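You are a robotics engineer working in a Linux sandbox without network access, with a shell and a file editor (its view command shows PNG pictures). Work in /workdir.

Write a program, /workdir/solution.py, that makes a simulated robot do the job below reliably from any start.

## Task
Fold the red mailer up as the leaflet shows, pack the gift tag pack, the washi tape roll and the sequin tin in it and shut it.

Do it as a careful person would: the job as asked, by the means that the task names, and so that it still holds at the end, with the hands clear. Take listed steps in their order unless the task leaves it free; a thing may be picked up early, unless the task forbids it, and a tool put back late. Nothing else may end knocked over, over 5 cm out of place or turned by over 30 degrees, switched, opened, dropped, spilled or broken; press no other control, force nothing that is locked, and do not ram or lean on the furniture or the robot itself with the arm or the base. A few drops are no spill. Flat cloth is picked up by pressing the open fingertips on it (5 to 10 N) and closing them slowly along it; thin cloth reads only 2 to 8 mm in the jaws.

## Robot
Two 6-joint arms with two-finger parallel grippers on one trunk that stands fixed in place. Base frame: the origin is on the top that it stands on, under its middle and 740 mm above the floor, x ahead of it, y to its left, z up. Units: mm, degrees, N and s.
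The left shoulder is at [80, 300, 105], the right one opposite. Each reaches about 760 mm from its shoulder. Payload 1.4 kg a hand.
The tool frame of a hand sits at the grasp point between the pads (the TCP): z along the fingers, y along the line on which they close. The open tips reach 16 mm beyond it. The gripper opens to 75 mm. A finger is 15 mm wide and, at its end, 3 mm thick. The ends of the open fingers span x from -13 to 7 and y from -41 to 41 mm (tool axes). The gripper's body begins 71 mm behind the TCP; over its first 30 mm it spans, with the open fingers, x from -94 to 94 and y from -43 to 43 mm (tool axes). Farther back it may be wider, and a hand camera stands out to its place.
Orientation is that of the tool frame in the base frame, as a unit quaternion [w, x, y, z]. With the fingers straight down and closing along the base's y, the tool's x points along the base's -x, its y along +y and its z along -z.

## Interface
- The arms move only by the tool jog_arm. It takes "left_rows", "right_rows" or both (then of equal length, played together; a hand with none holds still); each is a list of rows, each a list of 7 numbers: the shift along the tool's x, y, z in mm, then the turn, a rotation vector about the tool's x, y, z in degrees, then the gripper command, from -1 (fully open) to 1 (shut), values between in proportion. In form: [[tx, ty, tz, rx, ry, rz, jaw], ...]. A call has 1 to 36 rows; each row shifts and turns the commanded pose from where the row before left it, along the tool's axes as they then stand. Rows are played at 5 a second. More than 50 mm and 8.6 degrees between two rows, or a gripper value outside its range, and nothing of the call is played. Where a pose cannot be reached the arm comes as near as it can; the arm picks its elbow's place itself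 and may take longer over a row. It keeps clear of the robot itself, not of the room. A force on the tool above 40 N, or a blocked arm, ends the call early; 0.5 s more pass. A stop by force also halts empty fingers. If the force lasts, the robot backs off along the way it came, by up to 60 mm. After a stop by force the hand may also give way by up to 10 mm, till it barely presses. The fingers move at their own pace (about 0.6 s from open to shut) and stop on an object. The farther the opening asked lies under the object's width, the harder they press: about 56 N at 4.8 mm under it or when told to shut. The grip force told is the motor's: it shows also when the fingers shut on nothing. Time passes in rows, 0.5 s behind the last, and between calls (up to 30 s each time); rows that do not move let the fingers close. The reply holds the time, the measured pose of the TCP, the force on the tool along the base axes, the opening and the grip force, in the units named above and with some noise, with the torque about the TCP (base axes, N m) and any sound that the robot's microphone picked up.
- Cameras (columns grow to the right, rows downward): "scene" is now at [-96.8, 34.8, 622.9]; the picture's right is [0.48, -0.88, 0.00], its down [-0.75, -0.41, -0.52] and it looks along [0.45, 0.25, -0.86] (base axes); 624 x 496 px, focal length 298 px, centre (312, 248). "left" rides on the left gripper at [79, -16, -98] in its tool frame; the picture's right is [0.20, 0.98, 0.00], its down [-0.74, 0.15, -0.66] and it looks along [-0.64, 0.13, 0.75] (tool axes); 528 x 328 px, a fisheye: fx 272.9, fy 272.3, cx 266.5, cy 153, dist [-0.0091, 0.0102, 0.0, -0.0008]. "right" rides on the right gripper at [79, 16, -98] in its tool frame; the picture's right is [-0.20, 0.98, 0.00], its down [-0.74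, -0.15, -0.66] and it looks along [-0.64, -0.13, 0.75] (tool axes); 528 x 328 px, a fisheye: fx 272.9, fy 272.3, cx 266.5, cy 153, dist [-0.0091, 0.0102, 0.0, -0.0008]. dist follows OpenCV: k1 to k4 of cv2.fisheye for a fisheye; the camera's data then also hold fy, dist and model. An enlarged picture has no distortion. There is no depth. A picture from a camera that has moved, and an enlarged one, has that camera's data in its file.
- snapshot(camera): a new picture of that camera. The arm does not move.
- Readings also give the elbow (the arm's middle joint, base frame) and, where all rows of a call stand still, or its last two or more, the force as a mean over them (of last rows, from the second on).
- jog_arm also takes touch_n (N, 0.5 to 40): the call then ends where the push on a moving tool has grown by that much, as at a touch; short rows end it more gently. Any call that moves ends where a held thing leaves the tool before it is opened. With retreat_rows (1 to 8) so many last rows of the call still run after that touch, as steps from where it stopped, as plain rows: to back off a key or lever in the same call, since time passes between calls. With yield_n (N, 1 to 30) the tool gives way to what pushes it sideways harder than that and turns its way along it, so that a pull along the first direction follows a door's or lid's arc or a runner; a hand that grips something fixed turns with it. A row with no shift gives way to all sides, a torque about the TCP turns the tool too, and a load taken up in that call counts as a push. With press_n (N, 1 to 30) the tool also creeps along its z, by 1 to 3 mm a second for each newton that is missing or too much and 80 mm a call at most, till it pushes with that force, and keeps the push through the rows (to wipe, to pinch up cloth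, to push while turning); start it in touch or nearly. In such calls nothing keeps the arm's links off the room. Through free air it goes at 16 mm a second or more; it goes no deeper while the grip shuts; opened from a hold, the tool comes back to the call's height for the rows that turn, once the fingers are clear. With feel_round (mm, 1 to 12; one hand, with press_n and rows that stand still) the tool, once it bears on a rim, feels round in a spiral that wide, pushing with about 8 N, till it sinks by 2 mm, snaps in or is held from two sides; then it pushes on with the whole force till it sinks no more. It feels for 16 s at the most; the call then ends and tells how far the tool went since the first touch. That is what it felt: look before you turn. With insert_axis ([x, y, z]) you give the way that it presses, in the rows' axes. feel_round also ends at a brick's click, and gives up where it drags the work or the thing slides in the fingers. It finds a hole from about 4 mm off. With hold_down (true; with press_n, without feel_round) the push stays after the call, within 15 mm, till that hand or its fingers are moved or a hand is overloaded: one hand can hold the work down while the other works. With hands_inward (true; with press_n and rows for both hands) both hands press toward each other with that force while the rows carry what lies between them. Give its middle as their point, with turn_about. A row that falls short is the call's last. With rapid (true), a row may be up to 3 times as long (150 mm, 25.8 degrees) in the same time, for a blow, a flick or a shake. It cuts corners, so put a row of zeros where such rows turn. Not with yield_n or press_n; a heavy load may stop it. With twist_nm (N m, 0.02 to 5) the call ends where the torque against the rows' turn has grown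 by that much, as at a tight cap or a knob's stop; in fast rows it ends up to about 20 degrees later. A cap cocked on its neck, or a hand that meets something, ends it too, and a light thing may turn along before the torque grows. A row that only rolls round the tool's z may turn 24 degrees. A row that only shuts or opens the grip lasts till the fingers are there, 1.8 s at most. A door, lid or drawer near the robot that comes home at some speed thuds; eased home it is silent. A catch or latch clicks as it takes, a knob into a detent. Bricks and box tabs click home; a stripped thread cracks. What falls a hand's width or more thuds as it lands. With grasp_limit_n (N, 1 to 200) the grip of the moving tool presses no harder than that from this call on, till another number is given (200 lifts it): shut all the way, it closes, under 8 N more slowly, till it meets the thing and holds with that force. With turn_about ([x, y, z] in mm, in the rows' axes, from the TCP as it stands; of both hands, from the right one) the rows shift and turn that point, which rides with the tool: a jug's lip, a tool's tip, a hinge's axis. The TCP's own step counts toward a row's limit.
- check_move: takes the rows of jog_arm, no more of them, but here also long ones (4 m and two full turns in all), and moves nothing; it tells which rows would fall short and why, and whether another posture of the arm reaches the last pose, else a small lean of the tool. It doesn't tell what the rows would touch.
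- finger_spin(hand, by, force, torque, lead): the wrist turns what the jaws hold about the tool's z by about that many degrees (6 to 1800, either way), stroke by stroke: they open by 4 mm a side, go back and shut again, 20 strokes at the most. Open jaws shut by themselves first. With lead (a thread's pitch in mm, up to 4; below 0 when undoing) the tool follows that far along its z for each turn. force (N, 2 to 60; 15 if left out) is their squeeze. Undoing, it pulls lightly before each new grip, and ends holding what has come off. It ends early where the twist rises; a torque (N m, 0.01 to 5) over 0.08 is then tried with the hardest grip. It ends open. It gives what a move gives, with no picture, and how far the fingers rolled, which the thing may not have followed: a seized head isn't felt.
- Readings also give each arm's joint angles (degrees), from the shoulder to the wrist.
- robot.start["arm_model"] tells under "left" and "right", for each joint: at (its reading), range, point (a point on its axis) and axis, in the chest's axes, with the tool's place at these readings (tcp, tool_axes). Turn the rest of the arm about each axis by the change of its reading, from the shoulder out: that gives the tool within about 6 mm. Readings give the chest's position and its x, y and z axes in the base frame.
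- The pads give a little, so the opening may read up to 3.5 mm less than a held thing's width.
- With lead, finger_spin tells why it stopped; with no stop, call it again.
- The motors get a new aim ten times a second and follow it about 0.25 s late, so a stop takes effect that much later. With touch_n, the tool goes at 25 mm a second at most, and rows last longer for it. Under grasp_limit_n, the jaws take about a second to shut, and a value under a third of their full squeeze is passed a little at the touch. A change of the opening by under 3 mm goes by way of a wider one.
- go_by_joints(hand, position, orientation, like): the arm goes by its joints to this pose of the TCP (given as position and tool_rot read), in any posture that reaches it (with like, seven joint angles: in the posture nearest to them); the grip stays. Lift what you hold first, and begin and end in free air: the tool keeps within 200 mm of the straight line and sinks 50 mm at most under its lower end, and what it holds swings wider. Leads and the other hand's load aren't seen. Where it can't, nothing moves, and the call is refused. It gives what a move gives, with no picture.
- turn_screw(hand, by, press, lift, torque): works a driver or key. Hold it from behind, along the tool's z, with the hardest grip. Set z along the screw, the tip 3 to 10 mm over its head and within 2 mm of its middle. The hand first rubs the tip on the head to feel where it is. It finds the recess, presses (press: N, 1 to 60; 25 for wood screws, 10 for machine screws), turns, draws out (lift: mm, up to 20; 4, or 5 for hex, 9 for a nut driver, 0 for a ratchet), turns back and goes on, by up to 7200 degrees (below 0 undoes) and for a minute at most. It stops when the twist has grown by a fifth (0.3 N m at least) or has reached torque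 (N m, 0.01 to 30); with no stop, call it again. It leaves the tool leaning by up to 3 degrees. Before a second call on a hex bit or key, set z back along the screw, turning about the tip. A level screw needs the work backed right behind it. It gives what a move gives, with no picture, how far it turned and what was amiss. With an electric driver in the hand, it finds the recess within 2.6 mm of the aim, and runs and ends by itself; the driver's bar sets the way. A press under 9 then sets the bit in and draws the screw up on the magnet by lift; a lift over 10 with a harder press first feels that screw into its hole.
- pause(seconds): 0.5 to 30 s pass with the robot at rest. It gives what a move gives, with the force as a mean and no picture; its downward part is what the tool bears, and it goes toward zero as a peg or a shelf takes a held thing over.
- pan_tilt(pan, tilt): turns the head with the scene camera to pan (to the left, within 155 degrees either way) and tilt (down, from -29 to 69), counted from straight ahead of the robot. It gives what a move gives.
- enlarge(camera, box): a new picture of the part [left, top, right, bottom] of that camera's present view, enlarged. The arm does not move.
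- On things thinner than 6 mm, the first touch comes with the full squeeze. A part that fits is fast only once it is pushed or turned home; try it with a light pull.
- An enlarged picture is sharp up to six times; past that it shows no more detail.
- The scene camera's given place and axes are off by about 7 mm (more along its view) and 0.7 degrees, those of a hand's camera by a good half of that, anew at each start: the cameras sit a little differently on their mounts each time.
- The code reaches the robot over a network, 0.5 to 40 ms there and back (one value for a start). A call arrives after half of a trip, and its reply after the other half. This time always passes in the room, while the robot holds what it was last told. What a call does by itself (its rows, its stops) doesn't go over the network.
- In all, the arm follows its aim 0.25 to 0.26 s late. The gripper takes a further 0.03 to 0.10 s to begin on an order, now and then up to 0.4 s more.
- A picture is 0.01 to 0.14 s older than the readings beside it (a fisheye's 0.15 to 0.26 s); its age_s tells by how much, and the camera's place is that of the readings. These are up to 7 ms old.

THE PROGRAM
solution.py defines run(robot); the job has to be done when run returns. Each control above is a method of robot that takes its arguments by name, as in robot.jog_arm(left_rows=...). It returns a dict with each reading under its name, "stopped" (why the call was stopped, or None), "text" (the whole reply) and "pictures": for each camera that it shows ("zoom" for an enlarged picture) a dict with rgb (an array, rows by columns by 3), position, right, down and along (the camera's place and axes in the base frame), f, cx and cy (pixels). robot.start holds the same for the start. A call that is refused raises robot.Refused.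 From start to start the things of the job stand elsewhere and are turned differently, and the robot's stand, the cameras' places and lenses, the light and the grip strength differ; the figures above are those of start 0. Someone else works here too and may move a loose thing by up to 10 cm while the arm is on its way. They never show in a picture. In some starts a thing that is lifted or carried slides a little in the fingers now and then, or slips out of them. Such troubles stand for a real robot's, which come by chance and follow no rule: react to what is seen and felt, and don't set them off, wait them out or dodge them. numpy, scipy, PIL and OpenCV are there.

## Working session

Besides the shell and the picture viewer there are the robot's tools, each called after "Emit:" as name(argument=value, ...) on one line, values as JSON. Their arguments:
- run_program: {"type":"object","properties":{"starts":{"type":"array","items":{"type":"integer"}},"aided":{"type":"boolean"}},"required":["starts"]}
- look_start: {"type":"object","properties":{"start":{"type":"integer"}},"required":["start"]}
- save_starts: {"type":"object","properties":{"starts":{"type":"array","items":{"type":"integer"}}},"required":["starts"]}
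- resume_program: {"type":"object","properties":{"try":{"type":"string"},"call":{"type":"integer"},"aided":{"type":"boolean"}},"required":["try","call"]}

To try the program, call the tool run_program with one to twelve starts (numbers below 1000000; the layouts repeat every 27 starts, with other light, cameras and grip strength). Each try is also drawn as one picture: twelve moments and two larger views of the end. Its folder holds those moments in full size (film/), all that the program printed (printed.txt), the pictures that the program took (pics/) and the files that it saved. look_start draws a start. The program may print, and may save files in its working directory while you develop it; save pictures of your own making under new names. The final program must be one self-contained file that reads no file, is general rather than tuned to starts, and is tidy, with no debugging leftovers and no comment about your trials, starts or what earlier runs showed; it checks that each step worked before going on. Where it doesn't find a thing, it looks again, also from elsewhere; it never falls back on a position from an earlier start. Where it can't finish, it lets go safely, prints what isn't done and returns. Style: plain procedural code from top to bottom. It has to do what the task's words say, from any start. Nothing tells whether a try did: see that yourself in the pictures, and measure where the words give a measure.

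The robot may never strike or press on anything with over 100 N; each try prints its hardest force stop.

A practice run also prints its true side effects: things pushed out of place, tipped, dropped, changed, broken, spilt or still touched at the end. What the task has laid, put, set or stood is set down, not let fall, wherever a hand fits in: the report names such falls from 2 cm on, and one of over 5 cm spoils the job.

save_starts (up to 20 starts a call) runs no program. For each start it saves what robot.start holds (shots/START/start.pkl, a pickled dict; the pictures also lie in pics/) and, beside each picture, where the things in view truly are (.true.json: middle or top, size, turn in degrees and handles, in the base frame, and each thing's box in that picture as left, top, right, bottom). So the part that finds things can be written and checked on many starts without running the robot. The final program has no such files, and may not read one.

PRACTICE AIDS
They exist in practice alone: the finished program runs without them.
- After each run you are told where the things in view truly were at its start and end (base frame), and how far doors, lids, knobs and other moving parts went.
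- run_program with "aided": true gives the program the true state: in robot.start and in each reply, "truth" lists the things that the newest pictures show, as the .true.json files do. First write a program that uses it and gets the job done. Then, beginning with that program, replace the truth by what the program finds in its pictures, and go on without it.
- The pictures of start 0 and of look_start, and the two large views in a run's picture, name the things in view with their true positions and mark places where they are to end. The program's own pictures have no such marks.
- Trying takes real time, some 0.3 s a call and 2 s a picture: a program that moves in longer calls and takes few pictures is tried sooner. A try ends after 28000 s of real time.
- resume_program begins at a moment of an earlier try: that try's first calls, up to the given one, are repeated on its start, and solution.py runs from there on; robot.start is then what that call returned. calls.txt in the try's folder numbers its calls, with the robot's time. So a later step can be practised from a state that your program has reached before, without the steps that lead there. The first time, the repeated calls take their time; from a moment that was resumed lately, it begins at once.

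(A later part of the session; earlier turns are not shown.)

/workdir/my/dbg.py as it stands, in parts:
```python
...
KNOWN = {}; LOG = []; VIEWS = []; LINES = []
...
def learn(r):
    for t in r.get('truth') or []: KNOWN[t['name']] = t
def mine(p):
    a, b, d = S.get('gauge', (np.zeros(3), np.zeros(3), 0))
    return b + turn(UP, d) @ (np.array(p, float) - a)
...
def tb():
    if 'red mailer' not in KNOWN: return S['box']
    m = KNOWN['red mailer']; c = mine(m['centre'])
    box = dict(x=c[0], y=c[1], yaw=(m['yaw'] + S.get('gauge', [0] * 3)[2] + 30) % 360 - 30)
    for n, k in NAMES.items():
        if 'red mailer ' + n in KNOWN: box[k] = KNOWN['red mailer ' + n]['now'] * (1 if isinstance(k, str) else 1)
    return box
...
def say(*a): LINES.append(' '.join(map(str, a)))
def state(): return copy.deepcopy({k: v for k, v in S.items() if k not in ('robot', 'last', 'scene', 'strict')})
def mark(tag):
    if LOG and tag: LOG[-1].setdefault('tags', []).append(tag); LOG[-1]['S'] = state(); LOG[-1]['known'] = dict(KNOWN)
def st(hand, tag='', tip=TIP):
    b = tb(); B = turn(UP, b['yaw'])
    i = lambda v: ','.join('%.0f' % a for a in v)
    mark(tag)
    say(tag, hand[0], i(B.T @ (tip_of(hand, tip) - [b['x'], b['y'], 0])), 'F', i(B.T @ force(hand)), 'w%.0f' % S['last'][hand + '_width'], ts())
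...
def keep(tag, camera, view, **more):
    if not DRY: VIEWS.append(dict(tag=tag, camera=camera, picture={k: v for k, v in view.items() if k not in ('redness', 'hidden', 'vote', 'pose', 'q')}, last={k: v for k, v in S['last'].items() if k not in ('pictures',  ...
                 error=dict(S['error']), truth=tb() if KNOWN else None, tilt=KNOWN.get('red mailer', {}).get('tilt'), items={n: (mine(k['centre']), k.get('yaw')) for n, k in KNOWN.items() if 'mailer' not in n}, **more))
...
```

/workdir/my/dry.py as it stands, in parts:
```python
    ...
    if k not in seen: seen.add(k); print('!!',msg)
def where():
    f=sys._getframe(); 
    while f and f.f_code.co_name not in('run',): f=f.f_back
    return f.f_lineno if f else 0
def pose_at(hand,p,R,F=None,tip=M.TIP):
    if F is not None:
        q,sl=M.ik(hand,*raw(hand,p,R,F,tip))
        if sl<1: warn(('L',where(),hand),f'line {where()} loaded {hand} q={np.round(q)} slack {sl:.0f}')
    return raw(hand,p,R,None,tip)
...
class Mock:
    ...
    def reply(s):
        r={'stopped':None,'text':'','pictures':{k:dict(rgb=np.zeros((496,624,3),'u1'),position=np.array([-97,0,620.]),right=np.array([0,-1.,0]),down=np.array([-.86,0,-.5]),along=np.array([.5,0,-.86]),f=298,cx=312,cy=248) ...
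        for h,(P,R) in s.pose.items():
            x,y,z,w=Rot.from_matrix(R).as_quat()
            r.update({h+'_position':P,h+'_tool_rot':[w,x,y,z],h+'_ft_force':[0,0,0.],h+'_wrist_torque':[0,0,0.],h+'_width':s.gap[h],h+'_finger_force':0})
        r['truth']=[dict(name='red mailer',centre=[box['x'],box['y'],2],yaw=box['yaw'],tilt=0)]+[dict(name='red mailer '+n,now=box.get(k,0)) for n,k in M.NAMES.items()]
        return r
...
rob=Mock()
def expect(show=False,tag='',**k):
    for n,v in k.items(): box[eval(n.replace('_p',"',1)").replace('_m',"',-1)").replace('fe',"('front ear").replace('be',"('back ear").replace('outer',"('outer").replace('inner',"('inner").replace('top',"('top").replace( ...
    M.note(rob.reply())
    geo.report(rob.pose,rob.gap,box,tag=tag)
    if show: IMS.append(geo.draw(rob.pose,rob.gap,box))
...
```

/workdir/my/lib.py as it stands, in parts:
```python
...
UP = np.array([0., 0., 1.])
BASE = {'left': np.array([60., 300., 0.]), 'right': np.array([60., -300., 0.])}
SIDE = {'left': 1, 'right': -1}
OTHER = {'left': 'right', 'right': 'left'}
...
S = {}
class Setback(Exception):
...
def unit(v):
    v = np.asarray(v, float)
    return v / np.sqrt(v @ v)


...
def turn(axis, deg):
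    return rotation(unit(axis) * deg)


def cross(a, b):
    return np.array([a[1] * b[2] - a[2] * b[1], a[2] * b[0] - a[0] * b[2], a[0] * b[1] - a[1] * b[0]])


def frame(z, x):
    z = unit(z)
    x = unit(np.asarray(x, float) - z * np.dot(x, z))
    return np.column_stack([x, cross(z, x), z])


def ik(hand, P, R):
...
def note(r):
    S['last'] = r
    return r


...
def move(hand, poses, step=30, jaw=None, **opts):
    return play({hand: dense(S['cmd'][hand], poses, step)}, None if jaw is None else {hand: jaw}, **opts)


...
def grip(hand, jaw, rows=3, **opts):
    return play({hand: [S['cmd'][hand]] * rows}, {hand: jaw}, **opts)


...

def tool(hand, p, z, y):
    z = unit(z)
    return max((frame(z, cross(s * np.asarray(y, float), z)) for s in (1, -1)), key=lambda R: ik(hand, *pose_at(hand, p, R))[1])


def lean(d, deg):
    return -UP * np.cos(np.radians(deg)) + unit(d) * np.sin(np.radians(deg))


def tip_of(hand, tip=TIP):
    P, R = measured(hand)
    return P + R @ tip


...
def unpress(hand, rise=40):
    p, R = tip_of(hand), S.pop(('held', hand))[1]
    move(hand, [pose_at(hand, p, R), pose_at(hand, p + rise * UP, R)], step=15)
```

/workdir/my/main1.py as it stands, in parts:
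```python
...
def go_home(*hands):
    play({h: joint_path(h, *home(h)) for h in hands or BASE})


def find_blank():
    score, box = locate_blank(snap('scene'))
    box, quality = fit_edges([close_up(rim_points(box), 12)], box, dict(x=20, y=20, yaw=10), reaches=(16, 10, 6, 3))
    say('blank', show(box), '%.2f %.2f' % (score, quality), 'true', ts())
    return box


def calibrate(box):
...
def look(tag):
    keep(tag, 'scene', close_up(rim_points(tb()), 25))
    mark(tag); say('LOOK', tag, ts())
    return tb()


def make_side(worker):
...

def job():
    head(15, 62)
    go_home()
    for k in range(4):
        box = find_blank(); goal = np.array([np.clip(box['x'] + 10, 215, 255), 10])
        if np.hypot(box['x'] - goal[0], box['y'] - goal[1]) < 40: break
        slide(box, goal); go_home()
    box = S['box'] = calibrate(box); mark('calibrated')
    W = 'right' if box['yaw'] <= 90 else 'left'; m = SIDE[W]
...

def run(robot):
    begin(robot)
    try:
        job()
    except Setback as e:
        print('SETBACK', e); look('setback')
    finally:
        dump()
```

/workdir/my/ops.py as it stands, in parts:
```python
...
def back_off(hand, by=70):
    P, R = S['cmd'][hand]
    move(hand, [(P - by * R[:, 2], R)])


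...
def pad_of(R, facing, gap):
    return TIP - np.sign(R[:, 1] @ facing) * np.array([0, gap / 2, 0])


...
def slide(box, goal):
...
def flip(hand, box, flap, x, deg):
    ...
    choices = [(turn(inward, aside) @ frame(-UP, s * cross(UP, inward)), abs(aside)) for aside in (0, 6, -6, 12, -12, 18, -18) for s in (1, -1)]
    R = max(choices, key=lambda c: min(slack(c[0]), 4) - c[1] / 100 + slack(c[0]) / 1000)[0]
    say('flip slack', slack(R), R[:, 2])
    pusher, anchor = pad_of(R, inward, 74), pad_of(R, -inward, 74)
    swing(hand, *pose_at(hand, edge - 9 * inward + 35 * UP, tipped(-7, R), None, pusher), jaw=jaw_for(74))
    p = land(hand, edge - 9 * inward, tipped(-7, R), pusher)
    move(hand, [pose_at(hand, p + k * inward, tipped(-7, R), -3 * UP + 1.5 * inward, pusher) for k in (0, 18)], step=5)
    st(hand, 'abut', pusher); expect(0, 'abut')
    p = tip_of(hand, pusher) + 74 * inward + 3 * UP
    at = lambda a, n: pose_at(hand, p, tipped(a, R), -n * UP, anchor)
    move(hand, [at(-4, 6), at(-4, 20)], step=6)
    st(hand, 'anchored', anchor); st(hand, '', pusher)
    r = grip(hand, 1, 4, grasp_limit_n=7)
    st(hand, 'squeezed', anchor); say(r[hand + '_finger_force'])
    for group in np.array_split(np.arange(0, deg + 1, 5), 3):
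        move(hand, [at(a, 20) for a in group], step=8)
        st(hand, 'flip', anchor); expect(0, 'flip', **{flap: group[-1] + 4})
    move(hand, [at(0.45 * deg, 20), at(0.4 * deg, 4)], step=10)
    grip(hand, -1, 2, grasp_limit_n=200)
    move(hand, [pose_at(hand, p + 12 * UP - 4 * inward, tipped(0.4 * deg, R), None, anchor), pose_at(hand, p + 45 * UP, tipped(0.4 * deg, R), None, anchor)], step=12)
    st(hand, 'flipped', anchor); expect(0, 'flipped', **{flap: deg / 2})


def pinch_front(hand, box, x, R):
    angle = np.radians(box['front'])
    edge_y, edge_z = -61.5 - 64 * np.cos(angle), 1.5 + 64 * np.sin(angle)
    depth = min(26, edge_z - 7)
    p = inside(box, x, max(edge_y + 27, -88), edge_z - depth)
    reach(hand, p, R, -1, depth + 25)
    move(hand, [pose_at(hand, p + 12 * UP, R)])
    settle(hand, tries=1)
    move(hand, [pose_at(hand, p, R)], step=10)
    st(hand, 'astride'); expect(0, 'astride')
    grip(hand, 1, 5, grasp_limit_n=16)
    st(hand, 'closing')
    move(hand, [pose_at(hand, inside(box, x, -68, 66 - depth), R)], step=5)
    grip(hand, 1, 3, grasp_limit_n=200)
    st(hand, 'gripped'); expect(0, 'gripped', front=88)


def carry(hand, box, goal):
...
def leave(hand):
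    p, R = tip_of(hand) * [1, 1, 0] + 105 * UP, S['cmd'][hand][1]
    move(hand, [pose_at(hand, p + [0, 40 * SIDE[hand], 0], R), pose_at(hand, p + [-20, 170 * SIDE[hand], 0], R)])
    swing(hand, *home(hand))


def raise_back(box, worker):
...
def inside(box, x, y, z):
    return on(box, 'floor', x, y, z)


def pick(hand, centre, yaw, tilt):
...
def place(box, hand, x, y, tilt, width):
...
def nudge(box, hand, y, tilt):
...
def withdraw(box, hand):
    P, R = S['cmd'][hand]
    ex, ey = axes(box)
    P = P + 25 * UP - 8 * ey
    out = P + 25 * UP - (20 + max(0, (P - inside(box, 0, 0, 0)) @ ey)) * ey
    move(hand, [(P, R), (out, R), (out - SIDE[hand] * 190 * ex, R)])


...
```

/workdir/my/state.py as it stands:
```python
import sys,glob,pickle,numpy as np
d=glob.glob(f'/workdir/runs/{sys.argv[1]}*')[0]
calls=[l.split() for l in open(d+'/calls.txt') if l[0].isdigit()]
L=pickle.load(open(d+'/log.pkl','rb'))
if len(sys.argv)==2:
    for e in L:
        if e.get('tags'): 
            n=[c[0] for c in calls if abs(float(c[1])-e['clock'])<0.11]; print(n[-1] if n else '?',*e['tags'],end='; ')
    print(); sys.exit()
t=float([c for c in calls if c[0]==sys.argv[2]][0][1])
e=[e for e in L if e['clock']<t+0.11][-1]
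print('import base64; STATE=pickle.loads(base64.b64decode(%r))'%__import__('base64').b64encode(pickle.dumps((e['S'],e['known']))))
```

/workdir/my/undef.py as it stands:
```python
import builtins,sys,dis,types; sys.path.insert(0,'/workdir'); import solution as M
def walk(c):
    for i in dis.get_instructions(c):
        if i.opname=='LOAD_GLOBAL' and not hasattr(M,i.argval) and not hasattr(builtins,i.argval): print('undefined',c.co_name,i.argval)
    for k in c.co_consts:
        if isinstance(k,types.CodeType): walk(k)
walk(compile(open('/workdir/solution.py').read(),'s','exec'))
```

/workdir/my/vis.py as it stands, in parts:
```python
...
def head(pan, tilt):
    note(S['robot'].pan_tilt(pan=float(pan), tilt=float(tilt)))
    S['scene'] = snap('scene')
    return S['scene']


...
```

```bash
cd /workdir; for s in 1 4 11; do echo == $s; grep -v '^{' runs/065_start$s/lines.txt | cut -c1-150; done
```

```text
== 1
blank (270,140,100)  1.05 0.24 true (278,143,99) 
touch l -2,9,4 F -1,-2,11 w0 (278,143,99) 
slid l -65,22,4 F 5,1,4 w0 (270,13,92) 
blank (264,1,92)  0.94 0.26 true (270,13,92) 
calibrated [7, 7] 82
flip slack 5.895640881207115 [ 0.  0. -1.]
STOP None ['row 13 (row 13: joint 4 at its end (1 is at the shoulder); short by 29.0 mm and 7.0 degrees)']
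abut r -32,-133,4 F 1,-6,6 w75 (274,15,92) 
anchored r -33,-64,4 F 0,3,22 w74 (274,15,92) 
 r -32,-138,2 F 0,3,22 w74 (274,15,92) 
squeezed r -32,-59,4 F 2,0,24 w62 (278,15,92) 
9.0
flip r -34,-55,2 F 2,-1,24 w61 (278,15,92) F17
flip r -36,-55,-0 F 2,-1,22 w61 (278,15,92) F37
flip r -38,-55,-2 F 3,-2,21 w61 (278,15,92) F57
STOP stopped in row 11 (right hand): the held thing left the tool; the commanded pose is now the measured one []
LOOK flipped (277,15,92) F22
astride l 24,-87,8 F -1,-0,1 w75 (277,15,92) F22
closing l 23,-89,13 F -0,-1,6 w38 (272,16,92) F43
gripped l 25,-64,37 F 1,0,-0 w2 (273,19,91) F85 tilt2
carried l 24,-61,39 F -0,1,1 w2 (265,107,179) F87 B3 tilt3
left l 26,-99,73 F 1,-1,-1 w75 (265,91,180) F49
LOOK sideways (265,91,180) F49
flip slack 8.04352893550795 [ 0.1  0.  -1. ]
abut r -25,310,4 F 1,6,6 w75 (265,91,180) F49
anchored r -24,243,2 F -2,-4,26 w75 (265,91,180) F49
 r -24,317,1 F -2,-4,26 w75 (265,91,180) F49
squeezed r -23,240,2 F -1,-1,24 w69 (265,88,180) F48
5.7
flip r -24,224,3 F -2,-0,25 w42 (266,87,180) F48
flip r -29,210,-5 F -0,-2,15 w13 (266,84,179) F48
flip r -28,206,-16 F 2,-0,13 w0 (267,80,179) F48
flipped r -28,228,42 F -1,1,-1 w75 (265,81,179) F48
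LOOK flipped (265,81,179) F48
flip slack 4.839994678328196 [ 0.  0. -1.]
abut r -23,310,3 F 1,6,6 w75 (265,81,179) F48
anchored r -23,241,4 F -4,-5,26 w75 (265,81,179) F48
 r -23,315,2 F -4,-5,26 w75 (265,81,179) F48
squeezed r -23,241,4 F -3,-2,25 w72 (265,80,179) F48
4.9
flip r -25,231,4 F -1,1,23 w58 (265,79,179) F48
flip r -25,217,-2 F 1,-2,15 w28 (266,77,179) F48
flip r -29,206,-16 F 1,-1,13 w0 (267,72,178) F48
flipped r -24,237,41 F 1,2,-1 w75 (266,79,178) F48
LOOK flipped (266,79,178) F48
flip slack 4.8647963879516425 [ 0.  0. -1.]
abut r -25,309,3 F 1,6,5 w75 (266,79,178) F48
anchored r -26,239,4 F -2,-4,25 w74 (266,79,178) F48
 r -26,313,2 F -2,-4,25 w74 (266,79,178) F48
squeezed r -24,238,4 F -1,-1,25 w69 (267,77,178) F48
6.3
flip r -25,221,3 F -1,-2,19 w42 (267,75,178) F48
flip r -25,207,-6 F 1,-2,13 w10 (269,70,178) F48
flip r -25,204,-17 F 2,2,12 w0 (269,66,178) F48
flipped r -25,228,43 F -0,-0,-1 w75 (266,71,178) F48
LOOK flipped (266,71,178) F48
LOOK setback (266,71,178) F48
== 4
blank (288,141,65)  0.94 0.92 true (290,143,64) 
touch l -3,1,2 F 0,-2,9 w0 (290,143,64) 
slid l -79,-22,2 F 4,3,5 w0 (266,28,56) 
blank (265,27,56)  0.99 0.91 true (266,28,56) 
calibrated [7, 7] 73
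flip slack 11.38916393347533 [ 0.  0. -1.]
abut l 31,-132,1 F 2,-6,6 w75 (261,32,57) 
anchored l 31,-60,2 F 2,4,22 w74 (261,32,57) 
 l 32,-134,-2 F 2,4,22 w74 (261,32,57) 
squeezed l 31,-59,1 F 2,2,22 w61 (264,30,57) 
7.2
flip l 30,-52,-2 F 2,-3,21 w61 (264,30,57) F18
flip l 29,-49,-7 F 2,-3,21 w61 (264,30,57) F38
STOP stopped in row 8 (left hand): the arm was blocked (hand on something outside); the commanded pose is now the measured one []
LOOK flipped (258,33,58) F20
astride r -25,-88,9 F -0,-0,0 w75 (258,33,58) F20
closing r -26,-98,14 F 1,-2,7 w40 (252,38,58) F28
gripped r -25,-87,50 F 1,0,4 w7 (233,47,58) F64
carried r -24,-66,57 F 1,3,9 w2 (267,-97,-0) F86
left r -28,-100,83 F 0,-0,-1 w75 (267,-97,-0) F46
LOOK sideways (267,-97,-0) F46
flip slack 7.123732496398276 [ 0.1 -0.  -1. ]
abut l 25,309,2 F -1,6,7 w75 (267,-97,-0) F46
anchored l 22,240,1 F 1,-4,25 w74 (267,-97,-0) F46
 l 23,314,-1 F 1,-4,25 w74 (267,-97,-0) F46
squeezed l 21,237,1 F 2,-1,24 w66 (268,-92,-0) F46
4.9
flip l 22,226,0 F 1,-1,21 w47 (269,-91,-0) F46
flip l 26,211,-7 F -0,-2,15 w17 (270,-87,1) F46
flip l 27,206,-18 F -2,1,12 w0 (271,-83,1) F46
flipped l 25,226,40 F -0,1,-1 w75 (269,-86,1) F45
LOOK flipped (269,-86,1) F45
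flip slack 3.977221517024873 [ 0.  0. -1.]
abut l 25,310,1 F -0,6,7 w75 (269,-86,1) F45
anchored l 24,240,1 F 1,-3,25 w74 (269,-86,1) F45
 l 24,314,-1 F 1,-3,25 w74 (269,-86,1) F45
squeezed l 23,237,1 F 1,-1,25 w67 (269,-81,1) F45
4.9
flip l 26,214,-1 F -1,-5,18 w21 (272,-77,2) F45
flip l 26,204,-10 F -1,-2,15 w0 (273,-72,2) F45
flip l 27,207,-19 F -2,1,12 w0 (273,-72,2) F45
flipped l 25,233,42 F -0,2,-0 w75 (270,-80,2) F45
LOOK flipped (270,-80,2) F45
flip slack 4.584090812085435 [ 0.  0. -1.]
abut l 24,308,1 F 1,3,4 w75 (270,-80,2) F45
anchored l 23,239,1 F 0,-5,24 w74 (270,-80,2) F45
 l 23,313,-1 F 0,-5,24 w74 (270,-80,2) F45
squeezed l 22,237,1 F 3,-2,24 w67 (270,-76,2) F45
3.9
flip l 23,233,1 F -0,2,21 w65 (270,-76,2) F45 T13
flip l 23,222,-3 F 0,0,19 w43 (271,-74,2) F45
flip l 25,212,-14 F -1,2,12 w13 (272,-71,2) F45
flipped l 24,232,42 F -0,0,-1 w75 (271,-75,3) F45
LOOK flipped (271,-75,3) F45
LOOK setback (271,-75,3) F45
== 11
blank (255,193,121)  0.95 0.30 true (241,203,123) 
touch l -17,-6,4 F 0,-0,10 w0 (241,203,123) 
slid l -85,28,4 F 4,0,4 w0 (250,87,113) 
blank (250,83,113)  0.95 0.24 true (250,87,113) 
touch l -5,2,4 F -2,-0,8 w0 (250,87,113) 
slid l -56,14,4 F 6,1,4 w0 (259,9,107) 
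blank (263,-8,106)  0.96 0.19 true (259,9,107) 
calibrated [7, 5] 65
flip slack 9.079082510886892 [ 0.  0. -1.]
abut r -28,-133,0 F 2,-5,5 w75 (238,4,107) 
anchored r -29,-62,-1 F -1,3,21 w74 (238,4,107) 
 r -29,-136,-4 F -1,3,21 w74 (238,4,107) 
squeezed r -28,-59,-1 F -1,1,20 w65 (241,4,107) 
5.0
flip r -30,-37,-6 F 2,6,20 w24 (245,6,107) 
STOP stopped in row 6 (right hand): the force on the tool passed its limit at 40 N (the readings are from after the stop); the commanded pose is now t
LOOK flipped (237,4,107) 
flip slack 9.176401185571962 [ 0.  0. -1.]
abut r -26,-131,0 F 3,-7,5 w75 (237,4,107) 
anchored r -28,-60,-1 F -0,4,21 w74 (237,4,107) 
 r -27,-134,-4 F -0,4,21 w74 (237,4,107) 
squeezed r -28,-58,-1 F 0,-0,21 w67 (240,5,107) 
7.9
flip r -27,-52,-2 F 1,-2,22 w67 (240,5,107) F19
flip r -29,-37,-15 F 1,2,15 w22 (241,6,107) F5
flip r -28,-34,-30 F 4,-4,12 w0 (241,5,107) F5
flipped r -31,-60,35 F 1,-0,-2 w75 (232,4,107) F5
LOOK flipped (232,4,107) F5
flip slack 9.844037252412235 [ 0.  0. -1.]
abut r -28,-133,0 F 1,-6,5 w75 (232,4,107) F5
anchored r -30,-62,-1 F -3,4,20 w74 (232,4,107) F5
 r -30,-136,-4 F -3,4,20 w74 (232,4,107) F5
squeezed r -30,-59,-1 F -2,3,20 w65 (235,5,107) F4
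5.0
flip r -29,-54,-2 F 1,-3,21 w65 (235,5,107) F22
flip r -29,-50,-6 F 1,-1,20 w64 (235,5,107) F41
flip r -27,-52,-9 F 2,-4,16 w60 (234,5,107) F59
flipped r -32,-58,34 F -1,-1,-2 w75 (231,4,107) F24
LOOK flipped (231,4,107) F24
astride l 24,-88,8 F 1,-1,2 w75 (231,4,107) F24
closing l 23,-95,14 F -1,-1,9 w38 (226,3,107) F34
gripped l 24,-67,43 F 1,1,1 w3 (224,8,107) F84
carried l 23,-63,45 F -0,1,1 w3 (260,106,180) F87
left l 20,-98,77 F 1,-1,-1 w75 (260,90,181) F49
LOOK sideways (260,90,181) F49
flip slack 3.9947260441332304 [ 0.  0. -1.]
abut r -25,306,1 F 1,5,4 w75 (260,90,181) F49
anchored r -23,237,-0 F -1,-2,22 w74 (260,90,181) F49
 r -24,311,-2 F -1,-2,22 w74 (260,90,181) F49
squeezed r -22,235,0 F -2,-1,23 w70 (261,87,181) F49
4.5
flip r -27,222,-1 F 1,-2,18 w50 (261,86,180) F49
flip r -27,211,-7 F 0,-2,17 w23 (263,83,180) F49
flip r -28,203,-19 F 3,0,12 w0 (264,78,180) F49
flipped r -25,226,40 F -1,-0,-1 w75 (261,81,180) F48
LOOK flipped (261,81,180) F48
flip slack 5.0333799899109835 [ 0.  0. -1.]
abut r -25,308,1 F 1,6,6 w75 (261,81,180) F48
anchored r -24,238,0 F -1,-3,23 w74 (261,81,180) F48
 r -24,312,-2 F -1,-3,23 w74 (261,81,180) F48
squeezed r -23,236,-0 F -1,-1,25 w69 (261,78,180) F48
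5.8
flip r -24,226,-1 F 1,2,20 w54 (261,77,180) F48
flip r -25,212,-8 F 1,-1,18 w21 (263,73,180) F48
flip r -26,204,-20 F 3,0,13 w0 (264,69,180) F48
flipped r -23,227,39 F -1,0,-1 w75 (260,72,180) F48
LOOK flipped (260,72,180) F48
flip slack 6.330567033830732 [ 0.  0. -1.]
abut r -25,307,1 F 0,6,5 w75 (260,72,180) F48
anchored r -23,239,-0 F -2,-3,24 w74 (260,72,180) F48
 r -23,312,-2 F -2,-3,24 w74 (260,72,180) F48
squeezed r -23,237,0 F -1,-1,24 w72 (261,71,180) F48
4.4
flip r -23,228,0 F -1,1,22 w61 (261,70,180) F48
flip r -27,212,-8 F 1,-0,16 w21 (263,66,179) F48
flip r -30,204,-19 F 1,2,12 w0 (263,61,179) F48
flipped r -25,225,41 F -0,-0,-1 w75 (260,61,179) F48
LOOK flipped (260,61,179) F48
LOOK setback (260,61,179) F48
```

```bash
cd /workdir; for d in runs/064_start* runs/065_start*; do echo $d $(stat -c %y $d/pics/* | sort | sed -n '1p;$p' | cut -c12-19) $(stat -c %y $d/film.png | cut -c12-19) $(tail -1 $d/calls.txt | cut -c1-30); done; ls runs/065_start1; python3 my/state.py 065_start1;  python3 my/state.py 065_start4; python3 my/state.py 065_start11; ls runs/065_start1/pics | wc -l
```

```text
runs/064_start1 00:00:00 00:00:00 00:00:00 92 146.1 s enlarge
runs/064_start11 00:00:00 00:00:00 00:00:00 89 150.4 s enlarge
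runs/064_start2 00:00:00 00:00:00 00:00:00 180 299.2 s enlarge
runs/064_start4 00:00:00 00:00:00 00:00:00 89 146.8 s enlarge
runs/065_start1 00:00:00 00:00:00 00:00:00 136 242.3 s enlarge
runs/065_start11 00:00:00 00:00:00 00:00:00 171 331.3 s enlarge
runs/065_start4 00:00:00 00:00:00 00:00:00 134 240.8 s enlarge
calls.txt
film
film.png
lines.txt
log.pkl
pics
printed.txt
solution.py
views.pkl
9 touch; 10 slid; 61 calibrated; 66 abut; 67 anchored; 68 squeezed; 69 flip; 70 flip; 71 flip; 76 flipped; 80 astride; 81 closing; 83 gripped; 86 carried; 88 left; 90 sideways; 95 abut; 96 anchored; 97 squeezed; 98 flip; 99 flip; 100 flip; 103 flipped; 105 flipped; 110 abut; 111 anchored; 112 squeezed; 113 flip; 114 flip; 115 flip; 118 flipped; 120 flipped; 125 abut; 126 anchored; 127 squeezed; 128 flip; 129 flip; 130 flip; 133 flipped; 136 flipped setback; 
9 touch; 10 slid; 61 calibrated; 66 abut; 67 anchored; 68 squeezed; 69 flip; 70 flip; 75 flipped; 79 astride; 80 closing; 82 gripped; 85 carried; 87 left; 89 sideways; 94 abut; 95 anchored; 96 squeezed; 97 flip; 98 flip; 99 flip; 102 flipped; 104 flipped; 109 abut; 110 anchored; 111 squeezed; 112 flip; 113 flip; 114 flip; 117 flipped; 119 flipped; 123 abut; 124 anchored; 125 squeezed; 126 flip; 127 flip; 128 flip; 131 flipped; 134 flipped setback; 
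9 touch; 10 slid; 17 touch; 18 slid; 69 calibrated; 74 abut; 75 anchored; 76 squeezed; 77 flip; 82 flipped; 87 abut; 88 anchored; 89 squeezed; 90 flip; 91 flip; 92 flip; 95 flipped; 97 flipped; 101 abut; 102 anchored; 103 squeezed; 104 flip; 105 flip; 106 flip; 109 flipped; 111 flipped; 115 astride; 116 closing; 118 gripped; 121 carried; 123 left; 125 sideways; 130 abut; 131 anchored; 132 squeezed; 133 flip; 134 flip; 135 flip; 138 flipped; 140 flipped; 145 abut; 146 anchored; 147 squeezed; 148 flip; 149 flip; 150 flip; 153 flipped; 155 flipped; 160 abut; 161 anchored; 162 squeezed; 163 flip; 164 flip; 165 flip; 168 flipped; 171 flipped setback; 
58
```

```bash
cd /workdir; ls runs/065_start1/pics | tr '\n' ' '; head -20 runs/065_start1/calls.txt
```

```text
000_left.json 000_left.png 000_right.json 000_right.png 000_scene.json 000_scene.png 002_scene.json 002_scene.png 004_scene.json 004_scene.png 005_zoom.json 005_zoom.png 015_scene.json 015_scene.png 016_zoom.json 016_zoom.png 017_zoom.json 017_zoom.png 021_left.json 021_left.png 024_left.json 024_left.png 028_left.json 028_left.png 031_left.json 031_left.png 035_left.json 035_left.png 039_left.json 039_left.png 042_left.json 042_left.png 049_right.json 049_right.png 053_right.json 053_right.png 056_right.json 056_right.png 060_right.json 060_right.png 064_right.json 064_right.png 068_right.json 068_right.png 071_right.json 071_right.png 093_zoom.json 093_zoom.png 111_zoom.json 111_zoom.png 128_zoom.json 128_zoom.png 146_zoom.json 146_zoom.png 163_zoom.json 163_zoom.png 164_zoom.json 164_zoom.png 1 1.4 s pan_tilt
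2 1.4 s snapshot
3 3.5 s jog_arm
4 3.5 s snapshot
5 3.7 s enlarge
6 5.8 s jog_arm
7 6.7 s jog_arm
8 7.6 s jog_arm
9 8.9 s jog_arm
10 13.5 s jog_arm
11 15.2 s jog_arm
12 18.1 s jog_arm
13 18.1 s snapshot
14 18.3 s enlarge
15 18.4 s enlarge
16 22.8 s jog_arm
17 23.8 s pause
18 23.8 s snapshot
19 26.9 s jog_arm
20 27.9 s pause
```

```bash
cd /workdir; python3 - <<'E'
s=open('my/ops.py').read()
a=s.index("    p = tip_of(hand, pusher) + 74 * inward + 3 * UP\n"); b=s.index("def pinch_front")
s=s[:a]+'''    p = tip_of(hand, pusher) + 74 * inward + 3 * UP
    at = lambda a, n: pose_at(hand, p, tipped(a, R), 2 * inward - n * UP, anchor)
    move(hand, [at(-4, 6), at(-4, 16)], step=6)
    st(hand, 'anchored', anchor); st(hand, '', pusher)
    r = grip(hand, 1, 6, grasp_limit_n=12)
    gap = r[hand + '_width']
    p, anchor = p - (74 - gap) / 2 * inward, pad_of(R, -inward, gap)
    st(hand, 'squeezed', anchor); say(r[hand + '_finger_force'])
    try:
        for group in np.array_split(np.arange(0, deg + 1, 5), 3):
            if not 52 < S['last'][hand + '_width'] and not DRY: break
            move(hand, [at(a, 20) for a in group], step=8)
            st(hand, 'flip', anchor); expect(0, 'flip', **{flap: group[-1] + 4})
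        else:
            move(hand, [at(0.45 * deg, 20)], step=10)
    except Setback:
        pass
    R = S['cmd'][hand][1]
    move(hand, [pose_at(hand, tip_of(hand, anchor) + 2 * UP, R, None, anchor)] * 3, jaw=-1, grasp_limit_n=200)
    anchor = pad_of(R, -inward, 75)
    move(hand, [pose_at(hand, p + 14 * UP, R, None, anchor), pose_at(hand, p + 45 * UP, R, None, anchor)], step=12)
    st(hand, 'flipped', anchor); expect(0, 'flipped', **{flap: deg / 2})


'''+s[b:]
open('my/ops.py','w').write(s)
s=open('my/main1.py').read()
a=s.index("def job():"); b=s.index("def run(")
s=s[:a]+'''def survey():
    head(15, 62)
    go_home()
    for k in range(4):
        box = find_blank(); goal = np.array([np.clip(box['x'] + 10, 215, 255), 10])
        if np.hypot(box['x'] - goal[0], box['y'] - goal[1]) < 40: break
        slide(box, goal); go_home()
    box = S['box'] = calibrate(box)
    S['W'] = 'right' if box['yaw'] <= 90 else 'left'; mark('calibrated')


def front_up():
    box = tb(); W = S['W']; m = SIDE[W]
    for k in range(3):
        flip(OTHER[W], box, 'front', -30 * m, 50)
        go_home(); box = look('flipped')
        if box['front'] > 17: break
    else: raise Setback('flip')
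    carry(W, box, dict(x=270, y=95 * m, yaw=90 + 90 * m)); go_home(W)
    look('sideways')


def back_up():
    box = tb(); W = S['W'] = 'left' if 90 < box['yaw'] < 270 else 'right'; m = SIDE[W]
    for k in range(3):
        flip(OTHER[W], box, 'tuck', -25 * m, 40)
        go_home(); box = look('flipped')
        if box['tuck'] > 11: break
    else: raise Setback('flip')
    raise_back(box, OTHER[W])
    go_home(OTHER[W]); unpress(W, 15); back_off(W, 80); go_home(W)
    carry(W, look('back'), dict(x=285, y=55 * m, yaw=90 + 138 * m))
    carry(W, look('turning'), dict(x=280, y=0, yaw=270)); leave(W); mark('benched')


def side1(): make_side('right'); mark('side1')
def side2(): make_side('left'); look('erected')


def pack():
    keep('items', 'scene', head(65, 58)); head(15, 62)
    for n, x, y, tilt in [('gift tag pack', 20, -4, 30), ('washi tape roll', -14, 25, 42), ('sequin tin', -30, -27, 18)]:
        k = KNOWN[n]
        w = pick('left', mine(k['centre']), k['yaw'] if 'pack' in n else None, min(tilt, 32))
        box = look('picked')
        place(box, 'left', x, y, tilt, w + 2)
        if 'pack' in n: nudge(box, 'left', y, tilt)
        withdraw(box, 'left'); look('placed')
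        say(n, turn(UP, -tb()['yaw']) @ (mine(KNOWN[n]['centre']) - inside(tb(), 0, 0, 0)), KNOWN[n].get('tilt'))
    go_home(); look('packed')


def job():
    for stage in STAGES.split(): globals()[stage]()


'''+s[b:]
s=s.replace("BENCH =","STAGES = 'survey front_up back_up side1 side2 pack'\nBENCH =")
open('my/main1.py','w').write(s)
E
cat > r.sh <<'E'
#!/bin/bash
# r.sh "stages" [run call [nodry]]: build the pipeline with these stages, optionally from a saved state, and dry-run it
cd /workdir; if [ -n "$2" ]; then python3 my/state.py $2 $3 > /tmp/state.py; else echo > /tmp/state.py; fi
if [ "$1" = all ]; then echo > /tmp/stages.py; else echo "STAGES = '$1'" > /tmp/stages.py; fi
./b.sh my/lib.py my/vis.py my/dbg.py /tmp/state.py my/ops.py my/main1.py /tmp/stages.py; [ -n "$2" ] && [ -z "$4" ] && python3 my/dry.py; python3 my/undef.py
E
./r.sh "back_up side1 side2 pack" 065_start1 90 | grep '!!\|Error\|calls\|line'
```

```text
!! line 1219 right fing-1 z=-8
!! line 1219 right fing+1 z=-13
!! line 1219 right cam z=-5
!! line 1219 self l.body-r.body 7
!! ['play', 'swing', 'reach', 'hold_wall'] right sweeps ('wing', 1) 8 row 11
!! ['play', 'swing', 'reach', 'hold_wall'] right sweeps ('top', 1) 11 row 16
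!! line 1219 self l.cam-upper 7
calls 209 rows 1229
```

```bash
cd /workdir; python3 - <<'E'
s=open('my/dry.py').read()
a=s.index("def where"); b=s.index("def pose_at")
s=s[:a]+'''def where():
    f=sys._getframe(); out=[]
    while f:
        n=f.f_code.co_name
        if f.f_code.co_filename.endswith('solution.py') and n not in('run','job','play','move','call','<listcomp>','<lambda>','<genexpr>'): out.append(f'{n}:{f.f_lineno}')
        f=f.f_back
    return '<'.join(out[:3])
'''+s[b:]
open('my/dry.py','w').write(s)
E
./r.sh "back_up side1 side2 pack" 065_start1 90 | grep '!!\|Error\|calls\|line'
```

```text
!! line flip:704<back_up:1185 right fing-1 z=-8
!! line flip:720<back_up:1185 right fing+1 z=-13
!! line fold_ear:801<make_side:1153<side1:1195 right cam z=-5
!! line fold_ear:805<make_side:1153<side1:1195 right cam z=1
!! line roll_side:850<make_side:1156<side1:1195 self l.body-r.body 7
!! ['play', 'swing', 'reach', 'hold_wall'] right sweeps ('wing', 1) 8 row 11
!! ['play', 'swing', 'reach', 'hold_wall'] right sweeps ('top', 1) 11 row 16
!! line roll_side:850<make_side:1156<side2:1196 self l.body-r.body 7
!! line swing:200<reach:642<pick:940 self l.cam-upper 7
calls 209 rows 1229
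```

```bash
cd /workdir; python3 - <<'E'
s=open('my/lib.py').read()
a=s.index("def tool("); b=s.index("def lean(")
s=s[:a]+'''def room(hand, P, R):
    camera = P + R @ [79, 0, -98]
    return min(ik(hand, P, R)[1], (camera[2] - 40) / 2, (np.linalg.norm((camera - BASE[hand])[:2]) - 85) / 2)


def tool(hand, p, z, y):
    z = unit(z)
    return max((frame(z, cross(s * np.asarray(y, float), z)) for s in (1, -1)), key=lambda R: room(hand, *pose_at(hand, p, R)))


'''+s[b:]
open('my/lib.py','w').write(s)
E
./r.sh "back_up side1 side2 pack" 065_start1 90 | grep '!!\|Error\|calls\|line\|^by\|^ear\|UNRE' | cut -c1-200
```

```text
!! line flip:709<back_up:1190 right fing-1 z=-8
!! line flip:725<back_up:1190 right fing+1 z=-13
!! line fold_ear:806<make_side:1158<side1:1200 right fing+1 z=-9
!! line fold_ear:806<make_side:1158<side1:1200 right fing-1 z=-9
!! line fold_ear:806<make_side:1158<side1:1200 right rack z=-2
!! line fold_ear:806<make_side:1158<side1:1200 right body z=0
by | l q=[-58 -10 137  22 -11  31] sl=38 | fing+1/front -1, fing-1/front -1 | r q=[ -6  -2 165  25  54  80] sl=10 | rack/table -20, body/table -18 | self r.motor-upper 44
!! line fold_ear:810<make_side:1158<side1:1200 right fing+1 z=-21
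!! line fold_ear:810<make_side:1158<side1:1200 right fing-1 z=-21
!! line fold_ear:810<make_side:1158<side1:1200 right rack z=-14
!! line fold_ear:810<make_side:1158<side1:1200 right body z=-12
ear | l q=[-58 -10 137  22 -11  31] sl=38 | fing+1/front -1, fing-1/front -1 | r q=[  1  -8 158  30  54  91] sl=17 | fing+1/front ear+1 8, fing-1/front ear+1 10 | self r.motor-upper 73
ear | l q=[-58 -10 137  22 -11  31] sl=38 | fing+1/front -1, fing-1/front -1 | r q=[ 12 -12 158  18  52 110] sl=8 | fing+1/front ear+1 -1, fing-1/front ear+1 -1 | self l.body-r.fing 81
!! line fold_ear:810<make_side:1158<side1:1200 loaded right q=[ 18. -12. 161.  10.  51. 118.] slack -0
UNREACH right 5 6 (array([ 23.5, -11.1, 164. ,  -1.6,  47.9, 126.5]), np.float64(-8.547722044520711))
ear | l q=[-58 -10 137  22 -11  31] sl=38 | fing+1/front -1, fing-1/front -1 | r q=[ 24 -11 164  -2  48 127] sl=-9 | rack/table 10, body/table 12, fing+1/front 4, fing+1/front ear+1 -1, fing-1/front -
UNREACH right 0 6 (array([ 20.5, -11.8, 160.8,   5.3,  49.3, 122.4]), np.float64(-4.43203080249107))
by | l q=[-58 -10 137  22 -11  31] sl=38 | fing+1/front -1, fing-1/front -1 | r q=[  1  25 114  39  56   3] sl=32 | fing+1/back ear+1 8, fing-1/back ear+1 9 | self l.cam-upper 117
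ear | l q=[-58 -10 137  22 -11  31] sl=38 | fing+1/front -1, fing-1/front -1 | r q=[  4  10 134  21  54  19] sl=34 | fing+1/back ear+1 -1, fing-1/back ear+1 -1 | self l.cam-upper 117
ear | l q=[-58 -10 137  22 -11  31] sl=38 | fing+1/front -1, fing-1/front -1 | r q=[ 15  -9 158 -15  36  61] sl=17 | fing+1/back ear+1 -1, fing-1/back ear+1 -1 | self l.body-r.cam 85
ear | l q=[-58 -10 137  22 -11  31] sl=38 | fing+1/front -1, fing-1/front -1 | r q=[ 28  -7 160 -27  17  78] sl=15 | fing+1/back 10, fing+1/back ear+1 -1, fing-1/front ear+1 9, fing-1/back ear+1 -1, b
!! line roll_side:855<make_side:1161<side1:1200 self l.body-r.body 7
!! ['play', 'swing', 'reach', 'hold_wall'] right sweeps ('wing', 1) 8 row 11
!! ['play', 'swing', 'reach', 'hold_wall'] right sweeps ('top', 1) 11 row 16
!! line fold_ear:806<make_side:1158<side2:1201 left rack z=1
!! line fold_ear:806<make_side:1158<side2:1201 left body z=3
by | l q=[  5  -8 162  34 -54 -81] sl=13 | rack/table 1, body/table 3, fing+1/front ear-1 11, fing-1/front ear-1 4 | r q=[ 58 -10 137  22  11 -31] sl=38 | fing+1/front -1, fing-1/front -1 | self l.mot
!! line fold_ear:810<make_side:1158<side2:1201 left rack z=1
!! line fold_ear:810<make_side:1158<side2:1201 left body z=3
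ear | l q=[ -1   0 154  25 -54 -91] sl=21 | rack/table 1, body/table 3, fing+1/front ear-1 -1, fing-1/front ear-1 -1 | r q=[ 58 -10 137  22  11 -31] sl=38 | fing+1/front -1, fing-1/front -1 | self l.m
ear | l q=[ -10    1  154   11  -53 -107] sl=11 | rack/table 1, body/table 3, fing+1/front ear-1 -1, fing-1/front ear-1 -1, rack/inner-1 -1, body/inner-1 0 | r q=[ 58 -10 137  22  11 -31] sl=38 | fing
!! line fold_ear:810<make_side:1158<side2:1201 loaded left q=[ -22.   -3.  161.   -2.  -51. -122.] slack -4
UNREACH left 5 6 (array([ -21. ,   -2.9,  160.1,   -3.4,  -49.1, -123.1]), np.float64(-5.1158758520062975))
ear | l q=[ -21   -3  160   -3  -49 -123] sl=-5 | rack/table 1, body/table 3, fing+1/front ear-1 -1, fing-1/front ear-1 1, rack/top-1 9, rack/inner-1 -1, body/inner-1 0 | r q=[ 58 -10 137  22  11 -31]
UNREACH left 0 6 (array([ -18. ,   -0.4,  157. ,    0.4,  -50.3, -118.9]), np.float64(-0.8669106195071805))
!! line fold_ear:813<make_side:1158<side2:1201 left rack z=1
!! line fold_ear:813<make_side:1158<side2:1201 left body z=3
by | l q=[ -1  24 114  39 -56  -3] sl=32 | fing+1/back ear-1 9, fing-1/back ear-1 9 | r q=[ 58 -10 137  22  11 -31] sl=38 | fing+1/front -1, fing-1/front -1 | self r.cam-upper 117
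ear | l q=[ -4   9 135  20 -54 -19] sl=34 | fing+1/back ear-1 -1, fing-1/back ear-1 -1 | r q=[ 58 -10 137  22  11 -31] sl=38 | fing+1/front -1, fing-1/front -1 | self l.cam-upper 117
ear | l q=[-15  -9 159 -16 -36 -61] sl=16 | fing+1/back ear-1 -1, fing-1/back ear-1 -1 | r q=[ 58 -10 137  22  11 -31] sl=38 | fing+1/front -1, fing-1/front -1 | self l.cam-r.body 86
ear | l q=[-28  -7 160 -28 -16 -79] sl=15 | fing+1/back 12, fing+1/front ear-1 7, fing+1/back ear-1 -1, fing-1/back 8, fing-1/back ear-1 -1, body/wing-1 5 | r q=[ 58 -10 137  22  11 -31] sl=38 | fing+
!! line roll_side:855<make_side:1161<side2:1201 self l.body-r.body 7
!! line swing:200<reach:647<pick:945 self l.cam-upper 7
calls 209 rows 1235
```

```bash
cd /workdir; python3 - <<'E'
s=open('my/lib.py').read()
a=s.index("def room("); b=s.index("def lean(")
s=s[:a]+'''def tool(hand, p, z, y):
    z = unit(z)
    return max((frame(z, cross(s * np.asarray(y, float), z)) for s in (1, -1)), key=lambda R: ik(hand, *pose_at(hand, p, R))[1])


'''+s[b:]
open('my/lib.py','w').write(s)
s=open('my/dry.py').read()
s=s.replace("    M.note(rob.reply())\n","    M.learn(M.note(rob.reply()))\n")
open('my/dry.py','w').write(s)
E
./r.sh "back_up side1 side2 pack" 065_start1 90 | grep '!!\|Error\|calls\|line\|UNRE' | cut -c1-200
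```

```text
!! line flip:704<back_up:1185 right fing-1 z=-8
!! line flip:720<back_up:1185 right fing+1 z=-13
!! line roll_side:850<make_side:1156<side1:1195 self l.body-r.body 7
!! ['play', 'swing', 'reach', 'hold_wall'] right sweeps ('wing', 1) 8 row 11
!! ['play', 'swing', 'reach', 'hold_wall'] right sweeps ('top', 1) 11 row 16
!! line roll_side:850<make_side:1156<side2:1196 self l.body-r.body 7
!! line swing:200<reach:642<pick:940 self l.cam-upper 7
calls 209 rows 1227
```

Emit:
resume_program(try="065_start1", call=90, aided=true)

```text
start 1: the program ran to its end; ended at 201 s after 27 calls; force stops 1, the hardest at 40 N; side effects: none; picture: runs/066_start1/film.png
truly, at the start (base frame, mm): red mailer middle [278.0, 143.0, 2.0], turned 99.0 degrees; gift tag pack middle [236.0, 537.0, 14.0], turned -76.0 degrees; red mailer inside top [274.0, 142.0, 3.0], turned 99.0 degrees; washi tape roll middle [147.0, 520.0, 14.0], turned -79.0 degrees; sequin tin middle [59.0, 502.0, 14.0], turned -79.0 degrees; red mailer right front ear middle [350.0, 279.0, 2.0], turned to -0.0 degrees (shut 90.0, open 0.0); red mailer front wall middle [371.0, 158.0, 2.0], turned to 0.0 degrees (shut 90.0, open 0.0); red mailer right outer wall middle [257.0, 272.0, 2.0], turned to 0.0 degrees (shut 90.0, open 0.0); red mailer right wall top middle [251.0, 308.0, 2.0], turned to 0.0 degrees (shut 90.0, open 0.0); red mailer right inner wall middle [246.0, 343.0, 2.0], turned to 0.0 degrees (shut 90.0, open 0.0); red mailer right back ear middle [167.0, 249.0, 2.0], turned to 0.0 degrees (shut 90.0, open 0.0); red mailer left inner wall middle [311.0, -56.0, 2.0], turned to 0.0 degrees (shut 90.0, open 0.0); red mailer left front ear middle [389.0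, 37.0, 2.0], turned to -0.0 degrees (shut 90.0, open 0.0); red mailer back wall middle [185.0, 128.0, 2.0], turned to -0.0 degrees (shut 90.0, open 0.0); red mailer left wall top middle [305.0, -22.0, 2.0], turned to 0.0 degrees (shut 90.0, open 0.0); red mailer left outer wall middle [299.0, 14.0, 2.0], turned to 0.0 degrees (shut 90.0, open 0.0)
truly, at the end (base frame, mm): red mailer middle [262.0, 78.0, 2.0], turned 180.0 degrees; gift tag pack middle [236.0, 537.0, 14.0], turned -76.0 degrees; red mailer inside top [262.0, 74.0, 3.0], turned 180.0 degrees; washi tape roll middle [147.0, 520.0, 14.0], turned -79.0 degrees; sequin tin middle [59.0, 502.0, 14.0], turned -79.0 degrees; red mailer tuck flap middle [260.0, -196.0, 10.0], turned to 16.6 degrees (shut 90.0, open 0.0); red mailer front wall middle [263.0, 164.0, 22.0], turned to 38.6 degrees (shut 90.0, open 0.0); red mailer right outer wall middle [131.0, 79.0, 2.0], turned to 0.0 degrees (shut 90.0, open 0.0); red mailer right front ear middle [140.0, 164.0, 21.0], turned to 0.0 degrees (shut 90.0, open 0.0); red mailer back wall middle [261.0, -16.0, 2.0], turned to 0.0 degrees (shut 90.0, open 0.0); red mailer lid middle [261.0, -109.0, 2.0], turned to -0.0 degrees (shut 90.0, open 0.0); red mailer left front ear middle [385.0, 163.0, 21.0], turned to 0.1 degrees (shut 90.0, open 0.0); red mailer left outer wall middle [393.0, 77.0, 2.0], turned to 0.0 degrees (shut 90.0, open 0.0); red mailer right wall top middle [95.0, 79.0, 2.0], turned to -0.0 degrees (shut 90.0, open 0.0); red mailer left lid wing middle [372.0, -110.0, 2.0], turned to 0.3 degrees (shut 90.0, open 0.0); red mailer right back ear middle [139.0, -14.0, 2.0], turned to 0.5 degrees (shut 90.0, open 0.0)
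truly, parts that move: red mailer right front ear turns from 90 (shut) to 0 (open) degrees: -0 at the start, -0 to 0.1 on the way, 0 at the end; red mailer front wall turns from 90 (shut) to 0 (open) degrees: 0 at the start, 0 to 86.8 on the way, 38.6 at the end; red mailer right outer wall turns from 90 (shut) to 0 (open) degrees: 0 at the start, 0 to 0.5 on the way, 0 at the end; red mailer right wall top turns from 90 (shut) to 0 (open) degrees: 0 at the start, 0 to 0 on the way, -0 at the end; red mailer right inner wall turns from 90 (shut) to 0 (open) degrees: 0 at the start, 0 to 0 on the way, 0 at the end; red mailer right back ear turns from 90 (shut) to 0 (open) degrees: 0 at the start, 0 to 0.5 on the way, 0.5 at the end; red mailer left inner wall turns from 90 (shut) to 0 (open) degrees: 0 at the start, 0 to 0 on the way, 0 at the end; red mailer left front ear turns from 90 (shut) to 0 (open) degrees: -0 at the start, -0 to 0.2 on the way, 0.1 at the end
SETBACK stopped in row 4 (right hand): the force on the tool passed its limit at 40 N (the readings are from after the stop); the commanded pose is now the measured one
```

```bash
cd /workdir; cat runs/066_start1/lines.txt | cut -c1-150; tail -22 runs/066_start1/calls.txt | head -30; grep -h 'under\|pinched\|arc\|hold\|low\|over\|off' runs/064_start2/lines.txt | head -20
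```

```text
flip slack 8.04352893550795 [ 0.1  0.  -1. ]
abut r -24,312,4 F 1,7,7 w75 (265,91,180) F49
anchored r -25,242,6 F -1,-3,22 w75 (265,91,180) F49
 r -25,316,3 F -1,-3,22 w75 (265,91,180) F49
squeezed r -22,243,5 F -1,1,24 w62 (266,85,180) F48
11.0
flip r -23,241,4 F -0,6,24 w61 (266,85,180) F48 T13
flip r -23,239,5 F -1,3,23 w59 (266,85,180) F48 T28
flip r -22,239,3 F -1,4,21 w56 (266,85,180) F48 T43
flipped r -26,239,42 F 0,1,-1 w75 (265,86,179) F48 T17
LOOK flipped (265,86,179) F48 T17
hold l 9,-22,3 F -1,-6,22 w0 (266,80,180) F39 T17
LOOK holding (266,80,180) F39 T17
STOP stopped in row 4 (right hand): the force on the tool passed its limit at 40 N (the readings are from after the stop); the commanded pose is now t
LOOK setback (266,80,180) F39 T17
96 167.8 s jog_arm
97 170.1 s jog_arm
98 176.6 s jog_arm
99 178.1 s jog_arm
100 179.9 s jog_arm
101 181.6 s jog_arm
102 183.1 s jog_arm
103 184.4 s jog_arm
104 185.9 s jog_arm
105 187.7 s jog_arm
106 187.7 s enlarge
107 190.0 s jog_arm
108 191.4 s jog_arm
109 192.3 s jog_arm
110 193.7 s jog_arm
111 195.2 s jog_arm
112 195.2 s enlarge
113 197.7 s jog_arm
114 198.6 s jog_arm
115 199.6 s jog_arm
116 200.9 s jog_arm
117 200.9 s enlarge
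hold l 26,16,3 F 1,1,18 w0 (253,30,79) 
under r -92,-102,5 F -8,1,2 w50 (257,33,81) F6 fe-28
hold r -8,-34,3 F 1,-7,22 w0 (266,-72,3) F36 fe-39
under l 27,282,7 F 2,2,-1 w40 (266,-71,3) F36 L6 fe-39
pinched l 15,268,56 F 1,1,0 w2 (266,-71,3) F36 B3 L15 T8 fe-39
arc l 13,243,111 F 1,1,-3 w2 (266,-70,3) F36 B15 L22 fe-39
arc l 17,188,171 F -3,3,-4 w2 (265,-69,4) F36 B35 L26 T-4 fe-39
arc l 15,122,206 F -2,5,-2 w2 (265,-68,4) F36 B59 L23 T-18 fe-39
off l 15,251,174 F -2,-1,-2 w30 (266,-67,3) F36 B21 L10 T-3 fe-39
low l 43,123,26 F 1,21,9 w0 (268,-72,2) F35 B20 L31 T-3 w+5 fe-39
over l 28,97,40 F -0,4,-2 w0 (268,-73,2) F35 B48 L11 T-3 fe-39
over l 20,84,41 F 1,3,-4 w0 (268,-73,2) F35 B61 L11 T-3 fe-39
over l 13,70,32 F 1,7,-3 w0 (268,-73,2) F35 B76 L11 T-3 fe-39
over l 12,51,31 F -4,8,2 w0 (268,-73,2) F35 B114 L11 T-3 fe-39
over l 12,42,25 F -2,11,5 w0 (268,-73,2) F35 B135 L7 T-5 fe-39
over l 11,40,23 F -1,15,11 w0 (268,-73,2) F35 B138 T-6 be+-7 fe-39 be--7
```

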